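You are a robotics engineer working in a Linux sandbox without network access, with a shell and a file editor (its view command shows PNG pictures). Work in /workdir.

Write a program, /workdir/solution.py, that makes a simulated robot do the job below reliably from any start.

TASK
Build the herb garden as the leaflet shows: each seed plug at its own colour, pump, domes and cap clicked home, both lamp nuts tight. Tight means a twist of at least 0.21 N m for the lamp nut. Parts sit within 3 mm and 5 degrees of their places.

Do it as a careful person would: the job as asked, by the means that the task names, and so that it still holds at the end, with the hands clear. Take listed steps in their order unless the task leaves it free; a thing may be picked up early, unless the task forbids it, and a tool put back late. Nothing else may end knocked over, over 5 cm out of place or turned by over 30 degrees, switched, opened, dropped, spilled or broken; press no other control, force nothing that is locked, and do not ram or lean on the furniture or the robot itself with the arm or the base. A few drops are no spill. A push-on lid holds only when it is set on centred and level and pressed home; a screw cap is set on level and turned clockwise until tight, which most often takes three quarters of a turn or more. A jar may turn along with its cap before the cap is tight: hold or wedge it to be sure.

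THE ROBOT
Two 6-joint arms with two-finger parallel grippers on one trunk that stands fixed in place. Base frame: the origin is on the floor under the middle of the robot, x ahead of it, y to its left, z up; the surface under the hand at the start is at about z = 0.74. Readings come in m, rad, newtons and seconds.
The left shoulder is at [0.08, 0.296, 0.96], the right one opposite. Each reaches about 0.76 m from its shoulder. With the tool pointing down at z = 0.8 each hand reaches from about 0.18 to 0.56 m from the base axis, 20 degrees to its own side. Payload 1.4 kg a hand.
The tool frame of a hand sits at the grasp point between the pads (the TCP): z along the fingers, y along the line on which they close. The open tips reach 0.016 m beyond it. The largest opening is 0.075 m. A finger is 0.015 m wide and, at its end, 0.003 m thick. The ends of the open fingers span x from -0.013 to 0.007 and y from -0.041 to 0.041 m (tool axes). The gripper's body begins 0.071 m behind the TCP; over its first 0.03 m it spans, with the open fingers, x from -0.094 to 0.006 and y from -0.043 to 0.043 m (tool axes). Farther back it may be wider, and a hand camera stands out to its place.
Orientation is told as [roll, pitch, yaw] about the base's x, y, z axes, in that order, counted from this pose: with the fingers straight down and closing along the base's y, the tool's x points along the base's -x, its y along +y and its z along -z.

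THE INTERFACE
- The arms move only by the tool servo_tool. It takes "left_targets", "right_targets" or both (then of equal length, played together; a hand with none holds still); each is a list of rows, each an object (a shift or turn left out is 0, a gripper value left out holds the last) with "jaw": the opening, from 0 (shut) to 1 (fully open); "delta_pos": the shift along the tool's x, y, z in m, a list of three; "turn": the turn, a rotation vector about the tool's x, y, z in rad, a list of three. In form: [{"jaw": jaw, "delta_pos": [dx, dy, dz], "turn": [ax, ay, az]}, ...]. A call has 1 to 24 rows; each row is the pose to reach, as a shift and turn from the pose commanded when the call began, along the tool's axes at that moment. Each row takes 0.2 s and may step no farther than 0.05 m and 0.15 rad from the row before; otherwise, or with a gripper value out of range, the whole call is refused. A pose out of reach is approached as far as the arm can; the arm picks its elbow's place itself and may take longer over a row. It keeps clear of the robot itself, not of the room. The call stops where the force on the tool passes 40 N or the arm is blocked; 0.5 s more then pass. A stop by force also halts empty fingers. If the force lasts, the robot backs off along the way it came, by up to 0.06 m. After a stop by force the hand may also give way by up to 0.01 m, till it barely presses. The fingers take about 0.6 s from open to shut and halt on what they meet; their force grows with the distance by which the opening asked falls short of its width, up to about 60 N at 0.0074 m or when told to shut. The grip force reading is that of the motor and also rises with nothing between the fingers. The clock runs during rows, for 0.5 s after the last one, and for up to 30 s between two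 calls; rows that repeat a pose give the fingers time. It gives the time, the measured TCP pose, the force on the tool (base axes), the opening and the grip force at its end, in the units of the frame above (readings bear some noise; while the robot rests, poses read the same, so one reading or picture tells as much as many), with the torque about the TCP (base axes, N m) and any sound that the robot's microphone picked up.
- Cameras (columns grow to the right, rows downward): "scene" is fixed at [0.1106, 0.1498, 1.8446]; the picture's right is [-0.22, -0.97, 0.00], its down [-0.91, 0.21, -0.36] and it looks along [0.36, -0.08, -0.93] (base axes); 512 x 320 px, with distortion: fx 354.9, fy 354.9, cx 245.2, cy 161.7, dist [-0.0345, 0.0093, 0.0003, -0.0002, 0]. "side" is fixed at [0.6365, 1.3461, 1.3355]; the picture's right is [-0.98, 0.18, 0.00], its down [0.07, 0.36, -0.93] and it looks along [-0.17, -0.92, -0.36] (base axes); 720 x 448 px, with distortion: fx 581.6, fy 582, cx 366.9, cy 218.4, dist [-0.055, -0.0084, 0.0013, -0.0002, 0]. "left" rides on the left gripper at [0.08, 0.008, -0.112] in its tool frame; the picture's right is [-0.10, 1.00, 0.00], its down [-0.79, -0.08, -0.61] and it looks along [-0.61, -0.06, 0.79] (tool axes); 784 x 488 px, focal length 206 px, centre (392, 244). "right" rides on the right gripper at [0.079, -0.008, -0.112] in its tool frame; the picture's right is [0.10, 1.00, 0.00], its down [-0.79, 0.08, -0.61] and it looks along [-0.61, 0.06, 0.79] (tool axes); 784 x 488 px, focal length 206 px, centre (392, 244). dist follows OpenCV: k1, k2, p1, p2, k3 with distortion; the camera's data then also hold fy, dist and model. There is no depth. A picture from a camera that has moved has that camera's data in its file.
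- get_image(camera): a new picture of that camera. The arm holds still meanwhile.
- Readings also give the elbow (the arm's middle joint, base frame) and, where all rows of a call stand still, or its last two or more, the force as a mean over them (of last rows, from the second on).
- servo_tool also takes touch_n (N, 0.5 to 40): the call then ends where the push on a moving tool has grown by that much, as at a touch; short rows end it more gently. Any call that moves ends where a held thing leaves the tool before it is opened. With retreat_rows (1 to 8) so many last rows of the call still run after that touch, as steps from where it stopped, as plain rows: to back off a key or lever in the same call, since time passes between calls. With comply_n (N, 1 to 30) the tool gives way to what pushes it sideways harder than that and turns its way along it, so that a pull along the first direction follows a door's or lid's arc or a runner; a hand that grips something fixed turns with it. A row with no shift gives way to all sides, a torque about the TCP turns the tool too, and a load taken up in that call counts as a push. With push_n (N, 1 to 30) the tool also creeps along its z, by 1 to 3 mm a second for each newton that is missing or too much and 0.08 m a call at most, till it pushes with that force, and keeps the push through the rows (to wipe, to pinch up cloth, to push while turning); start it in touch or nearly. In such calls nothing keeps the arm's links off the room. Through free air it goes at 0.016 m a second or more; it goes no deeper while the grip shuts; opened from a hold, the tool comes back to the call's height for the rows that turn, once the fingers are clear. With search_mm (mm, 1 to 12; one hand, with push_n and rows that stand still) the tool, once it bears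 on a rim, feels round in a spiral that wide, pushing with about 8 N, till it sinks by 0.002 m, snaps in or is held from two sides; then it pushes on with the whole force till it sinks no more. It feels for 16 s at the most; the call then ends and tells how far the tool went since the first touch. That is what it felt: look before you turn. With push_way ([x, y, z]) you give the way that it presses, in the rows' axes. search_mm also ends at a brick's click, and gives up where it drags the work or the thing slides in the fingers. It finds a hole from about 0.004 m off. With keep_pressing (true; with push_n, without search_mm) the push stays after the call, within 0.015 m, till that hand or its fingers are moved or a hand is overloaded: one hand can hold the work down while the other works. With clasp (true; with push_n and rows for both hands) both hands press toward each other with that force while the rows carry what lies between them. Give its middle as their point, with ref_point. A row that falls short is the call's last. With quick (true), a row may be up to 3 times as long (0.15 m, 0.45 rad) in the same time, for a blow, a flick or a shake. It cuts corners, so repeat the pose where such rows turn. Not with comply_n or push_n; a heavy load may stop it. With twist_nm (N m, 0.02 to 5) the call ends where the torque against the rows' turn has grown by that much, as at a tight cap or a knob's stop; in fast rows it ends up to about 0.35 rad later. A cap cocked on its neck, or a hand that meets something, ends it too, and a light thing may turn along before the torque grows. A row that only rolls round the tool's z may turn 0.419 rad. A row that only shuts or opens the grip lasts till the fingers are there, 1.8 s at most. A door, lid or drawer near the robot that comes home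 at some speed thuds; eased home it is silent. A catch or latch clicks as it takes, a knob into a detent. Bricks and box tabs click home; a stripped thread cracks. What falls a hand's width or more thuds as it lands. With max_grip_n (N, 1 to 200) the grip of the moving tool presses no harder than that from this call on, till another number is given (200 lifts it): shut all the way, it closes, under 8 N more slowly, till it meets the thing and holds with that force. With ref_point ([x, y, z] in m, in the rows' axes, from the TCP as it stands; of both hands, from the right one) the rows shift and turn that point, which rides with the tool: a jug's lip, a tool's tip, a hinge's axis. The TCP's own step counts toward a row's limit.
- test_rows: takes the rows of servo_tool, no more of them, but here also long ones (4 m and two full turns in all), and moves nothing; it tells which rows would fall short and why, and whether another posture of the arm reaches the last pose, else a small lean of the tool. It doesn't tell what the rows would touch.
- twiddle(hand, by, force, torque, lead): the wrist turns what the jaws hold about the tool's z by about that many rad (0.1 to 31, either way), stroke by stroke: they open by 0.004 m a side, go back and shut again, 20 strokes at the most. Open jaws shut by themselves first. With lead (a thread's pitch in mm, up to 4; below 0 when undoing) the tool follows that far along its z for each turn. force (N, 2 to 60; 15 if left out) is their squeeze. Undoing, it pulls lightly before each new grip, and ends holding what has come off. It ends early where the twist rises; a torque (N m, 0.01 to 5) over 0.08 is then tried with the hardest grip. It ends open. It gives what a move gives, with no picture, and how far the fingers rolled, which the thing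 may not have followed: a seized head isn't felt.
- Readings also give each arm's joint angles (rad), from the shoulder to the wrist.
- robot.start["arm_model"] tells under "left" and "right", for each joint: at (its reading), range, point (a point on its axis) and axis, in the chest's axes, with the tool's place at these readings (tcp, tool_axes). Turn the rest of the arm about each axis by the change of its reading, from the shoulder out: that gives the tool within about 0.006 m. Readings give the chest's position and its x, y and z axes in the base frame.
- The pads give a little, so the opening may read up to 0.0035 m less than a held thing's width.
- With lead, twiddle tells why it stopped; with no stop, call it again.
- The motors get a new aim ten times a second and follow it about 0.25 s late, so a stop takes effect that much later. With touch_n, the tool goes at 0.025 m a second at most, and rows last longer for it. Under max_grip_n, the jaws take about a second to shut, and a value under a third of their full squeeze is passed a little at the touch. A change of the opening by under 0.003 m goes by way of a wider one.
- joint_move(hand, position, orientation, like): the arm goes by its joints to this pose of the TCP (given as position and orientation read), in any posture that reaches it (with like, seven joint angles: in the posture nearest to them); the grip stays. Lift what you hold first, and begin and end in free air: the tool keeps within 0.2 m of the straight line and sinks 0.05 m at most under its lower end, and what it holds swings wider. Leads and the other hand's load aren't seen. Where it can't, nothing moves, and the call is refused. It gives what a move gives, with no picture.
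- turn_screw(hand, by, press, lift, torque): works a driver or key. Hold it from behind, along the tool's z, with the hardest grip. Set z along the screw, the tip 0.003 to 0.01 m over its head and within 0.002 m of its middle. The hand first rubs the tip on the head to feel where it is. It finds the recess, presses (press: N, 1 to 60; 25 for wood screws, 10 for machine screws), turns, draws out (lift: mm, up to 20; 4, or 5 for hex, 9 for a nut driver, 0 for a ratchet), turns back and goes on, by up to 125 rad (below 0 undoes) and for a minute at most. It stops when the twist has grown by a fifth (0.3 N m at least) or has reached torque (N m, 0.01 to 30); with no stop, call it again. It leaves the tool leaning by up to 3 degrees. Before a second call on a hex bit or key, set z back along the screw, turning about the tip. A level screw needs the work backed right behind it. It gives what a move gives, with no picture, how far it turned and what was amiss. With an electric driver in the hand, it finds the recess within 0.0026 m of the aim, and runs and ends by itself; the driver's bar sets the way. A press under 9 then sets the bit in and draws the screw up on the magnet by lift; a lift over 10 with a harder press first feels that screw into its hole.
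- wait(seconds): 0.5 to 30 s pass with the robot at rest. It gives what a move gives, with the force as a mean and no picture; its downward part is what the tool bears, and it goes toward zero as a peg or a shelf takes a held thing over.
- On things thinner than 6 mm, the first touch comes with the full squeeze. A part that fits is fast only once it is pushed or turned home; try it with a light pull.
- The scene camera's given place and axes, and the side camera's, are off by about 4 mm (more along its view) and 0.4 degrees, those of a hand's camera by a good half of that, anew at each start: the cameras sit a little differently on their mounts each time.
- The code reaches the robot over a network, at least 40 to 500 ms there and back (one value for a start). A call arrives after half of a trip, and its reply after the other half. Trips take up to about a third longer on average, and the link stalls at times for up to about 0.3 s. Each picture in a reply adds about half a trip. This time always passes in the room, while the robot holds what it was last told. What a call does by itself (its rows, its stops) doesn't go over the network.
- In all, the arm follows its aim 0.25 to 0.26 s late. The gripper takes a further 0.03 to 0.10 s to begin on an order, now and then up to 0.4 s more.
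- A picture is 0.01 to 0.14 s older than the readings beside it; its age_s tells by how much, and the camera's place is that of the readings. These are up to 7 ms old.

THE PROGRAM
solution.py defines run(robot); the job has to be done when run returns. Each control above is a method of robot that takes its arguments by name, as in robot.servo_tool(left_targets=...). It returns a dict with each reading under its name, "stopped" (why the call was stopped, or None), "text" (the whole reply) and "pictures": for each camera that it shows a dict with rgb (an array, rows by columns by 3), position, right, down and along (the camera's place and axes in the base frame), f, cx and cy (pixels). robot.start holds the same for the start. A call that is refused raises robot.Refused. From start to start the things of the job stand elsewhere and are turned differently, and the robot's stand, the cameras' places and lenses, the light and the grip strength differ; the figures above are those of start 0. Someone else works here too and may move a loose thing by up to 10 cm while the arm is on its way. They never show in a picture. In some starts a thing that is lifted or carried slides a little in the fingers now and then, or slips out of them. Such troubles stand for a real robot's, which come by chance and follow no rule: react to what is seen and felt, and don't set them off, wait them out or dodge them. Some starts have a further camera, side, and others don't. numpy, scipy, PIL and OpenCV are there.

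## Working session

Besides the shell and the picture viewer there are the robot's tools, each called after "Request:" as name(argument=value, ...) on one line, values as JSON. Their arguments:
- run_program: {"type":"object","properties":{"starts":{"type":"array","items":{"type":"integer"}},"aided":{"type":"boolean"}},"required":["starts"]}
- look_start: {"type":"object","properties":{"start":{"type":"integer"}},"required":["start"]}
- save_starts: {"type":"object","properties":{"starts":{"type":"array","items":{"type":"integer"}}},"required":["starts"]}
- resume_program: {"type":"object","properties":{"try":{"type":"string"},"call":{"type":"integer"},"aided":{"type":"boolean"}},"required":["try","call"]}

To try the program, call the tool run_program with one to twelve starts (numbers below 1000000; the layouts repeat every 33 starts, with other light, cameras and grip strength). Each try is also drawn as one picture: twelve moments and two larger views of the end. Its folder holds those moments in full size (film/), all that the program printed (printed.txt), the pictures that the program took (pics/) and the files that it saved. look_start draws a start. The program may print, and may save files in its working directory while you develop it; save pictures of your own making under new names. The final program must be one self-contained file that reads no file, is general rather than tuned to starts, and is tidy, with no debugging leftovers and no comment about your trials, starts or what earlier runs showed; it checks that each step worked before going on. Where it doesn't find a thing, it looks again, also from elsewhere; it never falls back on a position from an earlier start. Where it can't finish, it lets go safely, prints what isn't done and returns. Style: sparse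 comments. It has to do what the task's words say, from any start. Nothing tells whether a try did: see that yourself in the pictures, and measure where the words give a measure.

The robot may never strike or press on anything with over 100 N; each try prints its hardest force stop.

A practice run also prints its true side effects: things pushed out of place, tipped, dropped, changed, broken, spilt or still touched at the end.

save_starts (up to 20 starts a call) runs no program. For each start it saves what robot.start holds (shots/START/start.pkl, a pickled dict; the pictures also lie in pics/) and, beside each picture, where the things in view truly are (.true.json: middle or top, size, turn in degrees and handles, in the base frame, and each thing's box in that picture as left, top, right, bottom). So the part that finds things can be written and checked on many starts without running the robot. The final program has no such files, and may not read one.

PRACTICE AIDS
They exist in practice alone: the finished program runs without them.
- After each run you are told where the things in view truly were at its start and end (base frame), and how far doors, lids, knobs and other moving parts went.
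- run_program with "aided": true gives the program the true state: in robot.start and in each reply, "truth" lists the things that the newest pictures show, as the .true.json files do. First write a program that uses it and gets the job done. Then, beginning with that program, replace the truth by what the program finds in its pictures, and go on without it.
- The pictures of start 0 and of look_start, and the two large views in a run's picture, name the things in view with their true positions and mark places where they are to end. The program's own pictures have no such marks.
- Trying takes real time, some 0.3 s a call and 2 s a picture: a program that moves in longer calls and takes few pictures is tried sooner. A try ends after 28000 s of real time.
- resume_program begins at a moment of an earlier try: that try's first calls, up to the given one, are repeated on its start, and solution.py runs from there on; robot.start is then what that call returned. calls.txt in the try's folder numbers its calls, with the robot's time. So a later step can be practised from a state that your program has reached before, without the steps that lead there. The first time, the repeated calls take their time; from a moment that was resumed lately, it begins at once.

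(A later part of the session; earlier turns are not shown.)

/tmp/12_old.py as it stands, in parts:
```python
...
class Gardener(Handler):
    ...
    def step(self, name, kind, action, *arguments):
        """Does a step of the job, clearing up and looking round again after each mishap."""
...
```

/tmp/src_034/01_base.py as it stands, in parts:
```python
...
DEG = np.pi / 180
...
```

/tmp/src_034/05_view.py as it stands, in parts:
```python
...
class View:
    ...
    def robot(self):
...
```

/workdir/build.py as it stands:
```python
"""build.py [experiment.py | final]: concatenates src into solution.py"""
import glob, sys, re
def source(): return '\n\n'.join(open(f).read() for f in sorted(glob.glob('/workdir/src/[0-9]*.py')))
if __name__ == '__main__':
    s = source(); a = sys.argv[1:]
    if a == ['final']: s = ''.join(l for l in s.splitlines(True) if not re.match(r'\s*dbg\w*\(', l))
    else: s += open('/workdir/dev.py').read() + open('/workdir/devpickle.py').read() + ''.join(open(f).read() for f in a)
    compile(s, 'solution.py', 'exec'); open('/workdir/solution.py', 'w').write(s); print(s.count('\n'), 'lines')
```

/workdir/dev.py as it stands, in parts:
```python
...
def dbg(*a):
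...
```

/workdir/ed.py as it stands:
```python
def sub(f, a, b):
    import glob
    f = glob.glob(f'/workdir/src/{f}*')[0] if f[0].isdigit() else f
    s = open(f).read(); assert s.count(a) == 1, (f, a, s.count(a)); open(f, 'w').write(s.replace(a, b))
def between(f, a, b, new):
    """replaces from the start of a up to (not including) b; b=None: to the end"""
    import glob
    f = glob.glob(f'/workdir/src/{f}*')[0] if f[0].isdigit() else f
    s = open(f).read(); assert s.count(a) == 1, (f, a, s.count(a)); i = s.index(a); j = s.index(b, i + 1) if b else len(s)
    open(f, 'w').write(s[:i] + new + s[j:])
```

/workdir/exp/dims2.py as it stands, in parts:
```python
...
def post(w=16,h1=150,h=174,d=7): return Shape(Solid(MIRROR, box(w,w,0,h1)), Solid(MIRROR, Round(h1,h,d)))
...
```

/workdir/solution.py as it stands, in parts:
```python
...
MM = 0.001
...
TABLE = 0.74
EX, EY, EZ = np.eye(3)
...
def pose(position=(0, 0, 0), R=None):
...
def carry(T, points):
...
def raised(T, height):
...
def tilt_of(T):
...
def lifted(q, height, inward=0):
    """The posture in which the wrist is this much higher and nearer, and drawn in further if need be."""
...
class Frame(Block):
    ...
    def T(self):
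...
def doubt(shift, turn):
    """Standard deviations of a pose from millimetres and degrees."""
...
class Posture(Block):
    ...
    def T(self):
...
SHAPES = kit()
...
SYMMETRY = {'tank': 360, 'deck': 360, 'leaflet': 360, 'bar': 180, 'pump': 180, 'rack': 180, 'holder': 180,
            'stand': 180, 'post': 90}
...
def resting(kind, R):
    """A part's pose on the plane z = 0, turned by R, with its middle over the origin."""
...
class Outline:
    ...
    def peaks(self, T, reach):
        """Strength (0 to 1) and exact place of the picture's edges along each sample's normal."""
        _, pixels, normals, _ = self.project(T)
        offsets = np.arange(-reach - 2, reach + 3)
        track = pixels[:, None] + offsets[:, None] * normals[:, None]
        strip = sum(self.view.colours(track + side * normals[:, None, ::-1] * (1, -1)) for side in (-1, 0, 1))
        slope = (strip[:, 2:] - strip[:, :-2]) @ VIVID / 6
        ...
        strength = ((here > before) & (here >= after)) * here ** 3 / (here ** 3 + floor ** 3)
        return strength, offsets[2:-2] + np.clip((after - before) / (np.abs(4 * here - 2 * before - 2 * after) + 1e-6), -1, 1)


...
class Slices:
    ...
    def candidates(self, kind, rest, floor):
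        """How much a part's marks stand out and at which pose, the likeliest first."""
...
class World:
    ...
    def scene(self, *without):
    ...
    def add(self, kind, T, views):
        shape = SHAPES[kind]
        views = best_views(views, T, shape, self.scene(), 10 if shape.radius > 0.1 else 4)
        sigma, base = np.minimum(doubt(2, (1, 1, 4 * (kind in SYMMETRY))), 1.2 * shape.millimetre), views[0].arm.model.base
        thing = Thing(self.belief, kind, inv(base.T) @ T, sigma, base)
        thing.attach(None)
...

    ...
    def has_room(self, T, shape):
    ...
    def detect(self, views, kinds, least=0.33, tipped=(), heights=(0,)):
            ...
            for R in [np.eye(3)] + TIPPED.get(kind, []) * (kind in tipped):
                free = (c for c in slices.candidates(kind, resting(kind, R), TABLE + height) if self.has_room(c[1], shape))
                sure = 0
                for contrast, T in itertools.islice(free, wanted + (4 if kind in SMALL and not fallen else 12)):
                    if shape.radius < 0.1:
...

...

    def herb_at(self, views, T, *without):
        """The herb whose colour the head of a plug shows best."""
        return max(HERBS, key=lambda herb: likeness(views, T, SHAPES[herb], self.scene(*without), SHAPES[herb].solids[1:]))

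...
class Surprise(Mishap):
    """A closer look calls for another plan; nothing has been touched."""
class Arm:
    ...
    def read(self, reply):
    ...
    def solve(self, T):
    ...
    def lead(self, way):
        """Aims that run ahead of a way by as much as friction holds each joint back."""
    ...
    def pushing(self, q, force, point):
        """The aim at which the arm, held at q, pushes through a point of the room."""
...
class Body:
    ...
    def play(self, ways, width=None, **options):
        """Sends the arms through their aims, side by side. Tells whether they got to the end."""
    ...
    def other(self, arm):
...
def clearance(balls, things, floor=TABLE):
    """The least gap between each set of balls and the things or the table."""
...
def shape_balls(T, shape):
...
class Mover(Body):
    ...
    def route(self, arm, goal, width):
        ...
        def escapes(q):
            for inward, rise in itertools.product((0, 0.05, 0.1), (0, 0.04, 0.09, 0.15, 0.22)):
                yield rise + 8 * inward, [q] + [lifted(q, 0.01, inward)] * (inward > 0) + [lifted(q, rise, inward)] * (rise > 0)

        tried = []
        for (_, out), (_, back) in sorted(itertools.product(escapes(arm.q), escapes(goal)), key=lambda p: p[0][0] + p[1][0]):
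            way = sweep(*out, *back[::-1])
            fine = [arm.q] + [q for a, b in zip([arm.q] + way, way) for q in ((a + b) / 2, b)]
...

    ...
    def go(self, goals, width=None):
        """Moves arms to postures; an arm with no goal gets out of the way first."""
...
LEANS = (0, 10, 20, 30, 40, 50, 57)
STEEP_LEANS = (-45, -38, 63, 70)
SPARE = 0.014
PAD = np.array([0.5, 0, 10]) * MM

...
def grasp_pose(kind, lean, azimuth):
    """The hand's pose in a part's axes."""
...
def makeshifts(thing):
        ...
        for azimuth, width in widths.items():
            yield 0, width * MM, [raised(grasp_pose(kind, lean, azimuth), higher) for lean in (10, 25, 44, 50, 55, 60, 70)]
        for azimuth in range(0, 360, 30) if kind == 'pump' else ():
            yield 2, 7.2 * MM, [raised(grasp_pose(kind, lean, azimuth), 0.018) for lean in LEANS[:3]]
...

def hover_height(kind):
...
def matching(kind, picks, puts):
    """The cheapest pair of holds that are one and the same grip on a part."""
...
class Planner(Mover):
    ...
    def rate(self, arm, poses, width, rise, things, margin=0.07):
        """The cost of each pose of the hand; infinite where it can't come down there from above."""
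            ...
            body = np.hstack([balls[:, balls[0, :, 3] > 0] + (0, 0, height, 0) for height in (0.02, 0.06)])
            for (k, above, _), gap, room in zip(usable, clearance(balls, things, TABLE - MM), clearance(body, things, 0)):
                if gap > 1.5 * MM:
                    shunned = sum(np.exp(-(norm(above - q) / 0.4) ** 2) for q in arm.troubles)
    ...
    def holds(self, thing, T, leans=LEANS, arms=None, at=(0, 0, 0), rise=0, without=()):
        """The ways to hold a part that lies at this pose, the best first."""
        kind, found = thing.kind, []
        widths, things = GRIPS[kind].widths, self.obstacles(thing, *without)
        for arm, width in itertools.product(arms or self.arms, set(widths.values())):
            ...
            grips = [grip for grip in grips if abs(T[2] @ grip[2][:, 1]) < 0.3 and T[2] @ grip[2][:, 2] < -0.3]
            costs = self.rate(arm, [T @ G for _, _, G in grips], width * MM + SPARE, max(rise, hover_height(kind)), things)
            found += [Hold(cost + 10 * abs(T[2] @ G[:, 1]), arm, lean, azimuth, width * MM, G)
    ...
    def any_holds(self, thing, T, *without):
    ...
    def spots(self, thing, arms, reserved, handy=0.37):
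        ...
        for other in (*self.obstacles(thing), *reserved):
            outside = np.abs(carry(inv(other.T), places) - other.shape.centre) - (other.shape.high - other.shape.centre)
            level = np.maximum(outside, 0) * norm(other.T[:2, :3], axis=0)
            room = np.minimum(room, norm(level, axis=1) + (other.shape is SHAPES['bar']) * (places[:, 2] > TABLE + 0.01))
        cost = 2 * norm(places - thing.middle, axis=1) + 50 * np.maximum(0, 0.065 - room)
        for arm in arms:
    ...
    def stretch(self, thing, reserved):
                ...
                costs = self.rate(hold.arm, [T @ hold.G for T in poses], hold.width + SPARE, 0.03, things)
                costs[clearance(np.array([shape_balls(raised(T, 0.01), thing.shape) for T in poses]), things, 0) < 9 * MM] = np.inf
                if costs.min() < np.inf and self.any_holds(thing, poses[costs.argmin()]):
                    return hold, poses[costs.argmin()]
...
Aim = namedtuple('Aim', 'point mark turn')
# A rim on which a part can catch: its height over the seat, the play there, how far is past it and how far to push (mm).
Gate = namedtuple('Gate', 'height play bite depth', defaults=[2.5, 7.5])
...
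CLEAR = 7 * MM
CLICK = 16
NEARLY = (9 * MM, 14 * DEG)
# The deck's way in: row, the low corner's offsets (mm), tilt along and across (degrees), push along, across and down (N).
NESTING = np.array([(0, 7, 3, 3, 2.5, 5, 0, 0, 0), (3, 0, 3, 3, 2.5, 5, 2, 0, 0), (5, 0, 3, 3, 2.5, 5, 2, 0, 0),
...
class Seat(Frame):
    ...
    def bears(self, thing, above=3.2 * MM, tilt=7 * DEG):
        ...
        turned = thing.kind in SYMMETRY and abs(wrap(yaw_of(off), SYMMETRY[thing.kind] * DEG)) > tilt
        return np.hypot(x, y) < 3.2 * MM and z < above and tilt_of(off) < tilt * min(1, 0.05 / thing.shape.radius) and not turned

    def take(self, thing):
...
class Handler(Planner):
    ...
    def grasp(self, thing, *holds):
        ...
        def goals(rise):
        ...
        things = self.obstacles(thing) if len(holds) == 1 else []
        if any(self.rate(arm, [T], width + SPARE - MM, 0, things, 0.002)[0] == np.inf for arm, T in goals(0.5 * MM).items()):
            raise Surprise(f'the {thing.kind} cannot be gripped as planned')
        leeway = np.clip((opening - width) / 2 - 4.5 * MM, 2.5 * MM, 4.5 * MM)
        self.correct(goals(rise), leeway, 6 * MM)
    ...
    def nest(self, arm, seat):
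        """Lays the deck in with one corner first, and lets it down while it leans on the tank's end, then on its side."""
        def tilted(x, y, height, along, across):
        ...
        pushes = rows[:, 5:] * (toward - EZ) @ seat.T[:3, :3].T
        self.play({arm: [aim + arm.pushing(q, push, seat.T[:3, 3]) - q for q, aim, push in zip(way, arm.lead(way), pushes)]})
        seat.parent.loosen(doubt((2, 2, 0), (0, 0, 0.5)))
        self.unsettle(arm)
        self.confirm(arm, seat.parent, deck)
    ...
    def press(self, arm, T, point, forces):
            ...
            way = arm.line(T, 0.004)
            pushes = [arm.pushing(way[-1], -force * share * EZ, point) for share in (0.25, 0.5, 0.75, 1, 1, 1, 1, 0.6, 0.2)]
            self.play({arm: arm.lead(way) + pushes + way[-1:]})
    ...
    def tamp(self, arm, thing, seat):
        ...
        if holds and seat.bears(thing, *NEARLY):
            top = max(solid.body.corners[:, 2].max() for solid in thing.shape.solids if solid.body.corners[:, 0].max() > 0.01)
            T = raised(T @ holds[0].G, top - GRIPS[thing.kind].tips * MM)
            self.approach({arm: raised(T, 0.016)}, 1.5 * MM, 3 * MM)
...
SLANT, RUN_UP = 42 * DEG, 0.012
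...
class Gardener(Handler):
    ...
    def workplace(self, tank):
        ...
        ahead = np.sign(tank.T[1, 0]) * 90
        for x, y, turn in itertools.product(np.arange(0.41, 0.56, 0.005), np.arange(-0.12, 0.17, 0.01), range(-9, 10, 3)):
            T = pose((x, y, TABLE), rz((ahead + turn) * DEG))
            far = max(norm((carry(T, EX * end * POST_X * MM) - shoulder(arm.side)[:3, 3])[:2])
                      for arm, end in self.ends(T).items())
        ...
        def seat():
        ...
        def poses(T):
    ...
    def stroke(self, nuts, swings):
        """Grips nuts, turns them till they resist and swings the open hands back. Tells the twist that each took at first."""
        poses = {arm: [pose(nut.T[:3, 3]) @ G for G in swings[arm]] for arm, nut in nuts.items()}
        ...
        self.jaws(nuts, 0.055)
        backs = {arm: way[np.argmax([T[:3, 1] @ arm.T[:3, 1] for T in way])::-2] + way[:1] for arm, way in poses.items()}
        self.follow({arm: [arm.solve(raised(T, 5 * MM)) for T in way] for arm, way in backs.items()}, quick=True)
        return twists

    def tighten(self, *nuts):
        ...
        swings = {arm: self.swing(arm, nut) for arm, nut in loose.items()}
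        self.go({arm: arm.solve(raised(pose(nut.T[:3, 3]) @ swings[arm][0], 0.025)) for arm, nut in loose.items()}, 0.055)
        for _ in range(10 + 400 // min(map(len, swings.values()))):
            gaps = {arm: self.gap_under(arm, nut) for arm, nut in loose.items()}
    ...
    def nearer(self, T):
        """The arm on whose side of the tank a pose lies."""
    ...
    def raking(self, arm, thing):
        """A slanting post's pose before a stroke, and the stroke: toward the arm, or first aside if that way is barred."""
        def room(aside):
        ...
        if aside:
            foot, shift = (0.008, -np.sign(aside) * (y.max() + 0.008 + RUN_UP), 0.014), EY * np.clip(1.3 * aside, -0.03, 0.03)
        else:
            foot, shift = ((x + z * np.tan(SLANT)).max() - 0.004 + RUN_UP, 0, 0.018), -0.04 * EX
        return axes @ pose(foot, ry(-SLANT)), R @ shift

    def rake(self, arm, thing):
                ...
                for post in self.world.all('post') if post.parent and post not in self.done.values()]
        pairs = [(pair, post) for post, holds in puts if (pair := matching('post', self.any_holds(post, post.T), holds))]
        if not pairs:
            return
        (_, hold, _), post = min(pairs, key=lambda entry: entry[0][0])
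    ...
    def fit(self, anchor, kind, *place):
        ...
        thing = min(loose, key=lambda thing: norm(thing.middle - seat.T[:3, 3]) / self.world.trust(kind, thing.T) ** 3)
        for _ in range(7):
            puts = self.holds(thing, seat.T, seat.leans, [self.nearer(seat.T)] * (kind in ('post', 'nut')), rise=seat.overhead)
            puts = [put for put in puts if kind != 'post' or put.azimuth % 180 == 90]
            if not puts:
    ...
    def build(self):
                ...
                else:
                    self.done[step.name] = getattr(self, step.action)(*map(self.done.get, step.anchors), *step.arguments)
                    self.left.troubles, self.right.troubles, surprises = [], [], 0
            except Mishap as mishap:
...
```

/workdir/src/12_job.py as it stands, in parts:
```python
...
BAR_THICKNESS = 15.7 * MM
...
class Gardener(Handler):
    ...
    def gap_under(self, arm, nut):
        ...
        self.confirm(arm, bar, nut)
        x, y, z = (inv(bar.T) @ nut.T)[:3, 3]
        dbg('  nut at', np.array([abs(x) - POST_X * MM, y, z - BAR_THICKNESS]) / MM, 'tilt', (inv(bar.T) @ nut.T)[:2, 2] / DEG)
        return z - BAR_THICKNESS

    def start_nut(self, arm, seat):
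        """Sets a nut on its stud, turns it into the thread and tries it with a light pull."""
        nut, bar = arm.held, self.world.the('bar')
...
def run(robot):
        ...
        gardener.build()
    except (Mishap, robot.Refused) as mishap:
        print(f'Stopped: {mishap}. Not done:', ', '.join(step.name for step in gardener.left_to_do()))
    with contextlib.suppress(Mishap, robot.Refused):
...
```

```bash
cd /workdir && cat > t_.py <<'EOF'
from ed import *
sub('05', """        return strength, offsets[2:-2] + np.clip((after - before) / (np.abs(4 * here - 2 * before - 2 * after) + 1e-6), -1, 1)
""", """        bend = np.abs(4 * here - 2 * before - 2 * after) + 1e-6
        return strength, offsets[2:-2] + np.clip((after - before) / bend, -1, 1)
""")
sub('07', """        sigma, base = np.minimum(doubt(2, (1, 1, 4 * (kind in SYMMETRY))), 1.2 * shape.millimetre), views[0].arm.model.base
""", """        sigma = np.minimum(doubt(2, (1, 1, 4 * (kind in SYMMETRY))), 1.2 * shape.millimetre)
        base = views[0].arm.model.base
""")
sub('07', """                free = (c for c in slices.candidates(kind, resting(kind, R), TABLE + height) if self.has_room(c[1], shape))
                sure = 0
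""", """                candidates = slices.candidates(kind, resting(kind, R), TABLE + height)
                free, sure = (entry for entry in candidates if self.has_room(entry[1], shape)), 0
""")
sub('07', """    def herb_at(self, views, T, *without):
""", """    def herb_at(self, views, T):
""")
sub('07', "self.scene(*without), SHAPES[herb].solids[1:]))", "self.scene(), SHAPES[herb].solids[1:]))")
sub('09', """                yield rise + 8 * inward, [q] + [lifted(q, 0.01, inward)] * (inward > 0) + [lifted(q, rise, inward)] * (rise > 0)
""", """                corners = [lifted(q, 0.01, inward)] * (inward > 0) + [lifted(q, rise, inward)] * (rise > 0)
                yield rise + 8 * inward, [q] + corners
""")
sub('09', """        tried = []
        for (_, out), (_, back) in sorted(itertools.product(escapes(arm.q), escapes(goal)), key=lambda p: p[0][0] + p[1][0]):
""", """        tried, detours = [], itertools.product(escapes(arm.q), escapes(goal))
        for (_, out), (_, back) in sorted(detours, key=lambda pair: pair[0][0] + pair[1][0]):
""")
sub('10', """            yield 0, width * MM, [raised(grasp_pose(kind, lean, azimuth), higher) for lean in (10, 25, 44, 50, 55, 60, 70)]
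""", """            yield 0, width * MM, [raised(grasp_pose(kind, lean, azimuth), higher) for lean in TIP_LEANS]
""")
sub('10', "STEEP_LEANS = (-45, -38, 63, 70)\n", "STEEP_LEANS = (-45, -38, 63, 70)\nTIP_LEANS = (10, 25, 44, 50, 55, 60, 70)\n")
sub('10', """            for (k, above, _), gap, room in zip(usable, clearance(balls, things, TABLE - MM), clearance(body, things, 0)):
""", """            gaps, rooms = clearance(balls, things, TABLE - MM), clearance(body, things, 0)
            for (k, above, _), gap, room in zip(usable, gaps, rooms):
""")
sub('10', """        kind, found = thing.kind, []
""", """        kind, found, rise = thing.kind, [], max(rise, hover_height(thing.kind))
""")
sub('10', "width * MM + SPARE, max(rise, hover_height(kind)), things)", "width * MM + SPARE, rise, things)")
sub('10', """            outside = np.abs(carry(inv(other.T), places) - other.shape.centre) - (other.shape.high - other.shape.centre)
            level = np.maximum(outside, 0) * norm(other.T[:2, :3], axis=0)
            room = np.minimum(room, norm(level, axis=1) + (other.shape is SHAPES['bar']) * (places[:, 2] > TABLE + 0.01))
""", """            T, shape = other.T, other.shape
            outside = np.abs(carry(inv(T), places) - shape.centre) - (shape.high - shape.centre)
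            level = np.maximum(outside, 0) * norm(T[:2, :3], axis=0)
            room = np.minimum(room, norm(level, axis=1) + (shape is SHAPES['bar']) * (places[:, 2] > TABLE + 0.01))
""")
sub('10', """                costs[clearance(np.array([shape_balls(raised(T, 0.01), thing.shape) for T in poses]), things, 0) < 9 * MM] = np.inf
""", """                balls = np.array([shape_balls(raised(T, 0.01), thing.shape) for T in poses])
                costs[clearance(balls, things, 0) < 9 * MM] = np.inf
""")
sub('11', "# A rim on which a part can catch: its height over the seat, the play there, how far is past it and how far to push (mm).",
          "# A rim on which a part can catch, in mm: height over the seat, play, depth that counts as past it, depth to push.")
sub('11', "# The deck's way in: row, the low corner's offsets (mm), tilt along and across (degrees), push along, across and down (N).",
          "# The deck's way in: row, the low corner's offsets (mm), tilt along and across (degrees), push along, across, down (N).")
sub('11', """        return np.hypot(x, y) < 3.2 * MM and z < above and tilt_of(off) < tilt * min(1, 0.05 / thing.shape.radius) and not turned
""", """        upright = tilt_of(off) < tilt * min(1, 0.05 / thing.shape.radius)
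        return np.hypot(x, y) < 3.2 * MM and z < above and upright and not turned
""")
sub('11', """        if any(self.rate(arm, [T], width + SPARE - MM, 0, things, 0.002)[0] == np.inf for arm, T in goals(0.5 * MM).items()):
            raise Surprise(f'the {thing.kind} cannot be gripped as planned')
""", """        for arm, T in goals(0.5 * MM).items():
            if self.rate(arm, [T], width + SPARE - MM, 0, things, 0.002)[0] == np.inf:
                raise Surprise(f'the {thing.kind} cannot be gripped as planned')
""")
sub('11', "Lays the deck in with one corner first, and lets it down while it leans on the tank's end, then on its side.",
          "Lays the deck in, one corner first, and lets it down while it leans on the tank's end, then its side.")
sub('11', """        self.play({arm: [aim + arm.pushing(q, push, seat.T[:3, 3]) - q for q, aim, push in zip(way, arm.lead(way), pushes)]})
""", """        self.play({arm: [aim + arm.pushing(q, push, seat.T[:3, 3]) - q
                         for q, aim, push in zip(way, arm.lead(way), pushes)]})
""")
sub('11', "for share in (0.25, 0.5, 0.75, 1, 1, 1, 1, 0.6, 0.2)]", "for share in SWELL]")
sub('11', "CLICK = 16\n", "CLICK = 16\nSWELL = (0.25, 0.5, 0.75, 1, 1, 1, 1, 0.6, 0.2)\n")
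sub('11', """            top = max(solid.body.corners[:, 2].max() for solid in thing.shape.solids if solid.body.corners[:, 0].max() > 0.01)
""", """            top = max(z for x, _, z in thing.shape.corners if x > 0.01)
""")
sub('12', """        for x, y, turn in itertools.product(np.arange(0.41, 0.56, 0.005), np.arange(-0.12, 0.17, 0.01), range(-9, 10, 3)):
""", """        for x, y, turn in itertools.product(np.arange(0.41, 0.56, 0.005), np.arange(-0.12, 0.17, 0.01),
                                            range(-9, 10, 3)):
""")
sub('12', "Grips nuts, turns them till they resist and swings the open hands back. Tells the twist that each took at first.",
          "Grips nuts, turns them till they resist and swings the open hands back. Tells the first twist on each.")
sub('12', """        backs = {arm: way[np.argmax([T[:3, 1] @ arm.T[:3, 1] for T in way])::-2] + way[:1] for arm, way in poses.items()}
""", """        backs = {arm: way[np.argmax([T[:3, 1] @ arm.T[:3, 1] for T in way])::-2] + way[:1]
                 for arm, way in poses.items()}
""")
sub('12', """        self.go({arm: arm.solve(raised(pose(nut.T[:3, 3]) @ swings[arm][0], 0.025)) for arm, nut in loose.items()}, 0.055)
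""", """        starts = {arm: raised(pose(nut.T[:3, 3]) @ swings[arm][0], 0.025) for arm, nut in loose.items()}
        self.go({arm: arm.solve(T) for arm, T in starts.items()}, 0.055)
""")
sub('12', "A slanting post's pose before a stroke, and the stroke: toward the arm, or first aside if that way is barred.",
          "A slanting post's pose before a stroke, and the stroke: toward the arm, or aside if that way is barred.")
sub('12', """            foot, shift = (0.008, -np.sign(aside) * (y.max() + 0.008 + RUN_UP), 0.014), EY * np.clip(1.3 * aside, -0.03, 0.03)
        else:
            foot, shift = ((x + z * np.tan(SLANT)).max() - 0.004 + RUN_UP, 0, 0.018), -0.04 * EX
""", """            foot = (0.008, -np.sign(aside) * (y.max() + 0.008 + RUN_UP), 0.014)
            shift = EY * np.clip(1.3 * aside, -0.03, 0.03)
        else:
            foot = ((x + z * np.tan(SLANT)).max() - 0.004 + RUN_UP, 0, 0.018)
            shift = -0.04 * EX
""")
sub('12', """        pairs = [(pair, post) for post, holds in puts if (pair := matching('post', self.any_holds(post, post.T), holds))]
""", """        pairs = [(pair, post) for post, holds in puts
                 if (pair := matching('post', self.any_holds(post, post.T), holds))]
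""")
sub('12', """        for _ in range(7):
            puts = self.holds(thing, seat.T, seat.leans, [self.nearer(seat.T)] * (kind in ('post', 'nut')), rise=seat.overhead)
""", """        arms = [self.nearer(seat.T)] if kind in ('post', 'nut') else self.arms
        for _ in range(7):
            puts = self.holds(thing, seat.T, seat.leans, arms, rise=seat.overhead)
""")
sub('12', """                    self.done[step.name] = getattr(self, step.action)(*map(self.done.get, step.anchors), *step.arguments)
""", """                    anchors = [self.done[name] for name in step.anchors]
                    self.done[step.name] = getattr(self, step.action)(*anchors, *step.arguments)
""")
EOF
python t_.py && python build.py final && awk 'length>120{print FNR": "$0}' solution.py
cat > unused.py <<'EOF'
import ast, re, sys, collections
src = open('/workdir/solution.py').read(); tree = ast.parse(src)
for fn in ast.walk(tree):
    if isinstance(fn, ast.FunctionDef):
        st = {n.id for n in ast.walk(fn) if isinstance(n, ast.Name) and isinstance(n.ctx, ast.Store)}
        st |= {a.arg for a in fn.args.args + fn.args.kwonlyargs + [x for x in (fn.args.vararg, fn.args.kwarg) if x]}
        ld = {n.id for n in ast.walk(fn) if isinstance(n, ast.Name) and isinstance(n.ctx, ast.Load)}
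        u = st - ld - {'_', 'self'}
        if u: print('unused local', fn.name, u)
names = collections.Counter(re.findall(r'[A-Za-z_]\w*', re.sub(r'""".*?"""|#[^\n]*', '', src, flags=re.S)))
for n in ast.walk(tree):
    if isinstance(n, (ast.FunctionDef, ast.ClassDef)) and names[n.name] < 2: print('unused def', n.name)
    if isinstance(n, ast.Name) and isinstance(n.ctx, ast.Store) and names[n.id] < 2: print('unused name', n.id)
    if isinstance(n, ast.alias) and names[n.asname or n.name] < 2: print('unused import', n.name)
st = {n.attr for n in ast.walk(tree) if isinstance(n, ast.Attribute) and isinstance(n.ctx, ast.Store)}
ld = {n.attr for n in ast.walk(tree) if isinstance(n, ast.Attribute) and isinstance(n.ctx, ast.Load)}
print('attrs never read', st - ld)
EOF
python unused.py; grep -n "dbg\|print(\|open(" solution.py; cat dry.sh; head -30 exp/smoke.py
```

```text
2709 lines
unused local edges {'eye'}
unused local candidates {'score'}
unused local gap_under {'y', 'x'}
attrs never read {'angle'}
2705:        print(f'Stopped: {mishap}. Not done:', ', '.join(step.name for step in gardener.left_to_do()))
#!/bin/bash
cat ${1:-exp/layouts.txt} | xargs -P2 -n2 timeout 400 python exp/fake.py 2>&1 | sed -E 's/basket/bk/g; s/basil|thyme|dill|chive/pl/g; s/dome/do/g; s/0[0-9][0-9]_start//; s/ T-?[0-5]\b//g' > /tmp/fake.txt
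grep -A1 -E "MISHAP|Error" /tmp/fake.txt | cut -c1-300
awk '/ sim /{n=0;t="";for(i=1;i<=NF;i++){if($i=="v")n++;if($i~/^T/)t=t" "$(i-1)$i;if($i~/:[lr](4[48]|5[258]|6[02])$/)t=t" "$i};printf "%s c%s v%d%s; ",$1,$5,n,t}' /tmp/fake.txt

def main(robot):
    global _CAP
    _CAP = 100
    Gardener(robot).build()
```

```bash
cd /workdir && cat > t_.py <<'EOF'
from ed import *
between('12', "        x, y, z = (inv(bar.T) @ nut.T)[:3, 3]\n", "\n    def start_nut", """        dbg('  nut at', (inv(bar.T) @ nut.T)[:3, 3] / MM, 'tilt', (inv(bar.T) @ nut.T)[:2, 2] / DEG)
        return (inv(bar.T) @ nut.T)[2, 3] - BAR_THICKNESS
""")
sub('12', """    except (Mishap, robot.Refused) as mishap:
        print(f'Stopped: {mishap}. Not done:'""", """    except Exception as trouble:
        print(f'Stopped: {trouble}. Not done:'""")
EOF
python t_.py && python build.py final && python unused.py && python build.py && timeout 560 ./dry.sh
```

```text
2708 lines
unused local edges {'eye'}
unused local candidates {'score'}
attrs never read {'angle'}
2826 lines
10 c17 v8; 4 c15 v6; 0 c22 v10; 1 c18 v8; 21 c19 v7; 3 c22 v10; 8 c23 v9 pl:r70T-8 T-8T-12; 35 c17 v9; 71 c17 v6 deck:l10T-6; 72 c14 v8; 106 c17 v9 nut:l20T-6; 108 c14 v7 do:r20T-7; 110 c16 v6; 111 c14 v7; 112 c20 v9; 113 c17 v9; 114 c20 v9; 115 c17 v7; 116 c19 v10 do:r40T-8; 117 c17 v8 vT-6; 118 c14 v6; 119 c16 v7; 121 c17 v9; 122 c16 v8 do:r10T-6; 123 c19 v10 do:r10T-9; 124 c15 v9; 125 c18 v9; 126 c20 v10 nut:l20T-6 T-6T-17; 127 c17 v8 do:r20T-8; 128 c14 v6 vT-6; 129 c16 v6; 130 c20 v7 deck:l10T-6; 131 c14 v8; 178 c20 v9; 
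```

```bash
cd /workdir && cat > t_.py <<'EOF'
from ed import *
sub('12', """    except Exception as trouble:
""", """    except Exception as trouble:
        dbg(traceback.format_exc())
""")
EOF
python t_.py && python build.py final && grep -c dbg solution.py; tail -14 solution.py; mkdir -p bak/048 && cp -r src solution.py bak/048/; df -h /workdir | tail -1
```

```text
2708 lines
0
                if self.world:
                    self.world.changed = True


def run(robot):
    gardener = Gardener(robot)
    try:
        gardener.build()
    except Exception as trouble:
        print(f'Stopped: {trouble}. Not done:', ', '.join(step.name for step in gardener.left_to_do()))
    with contextlib.suppress(Mishap, robot.Refused):
        if gardener.left.shut or gardener.right.shut:
            gardener.let_go()
        gardener.withdraw(gardener.arms)
/dev/vda        252G   24G   59G  29% /
```

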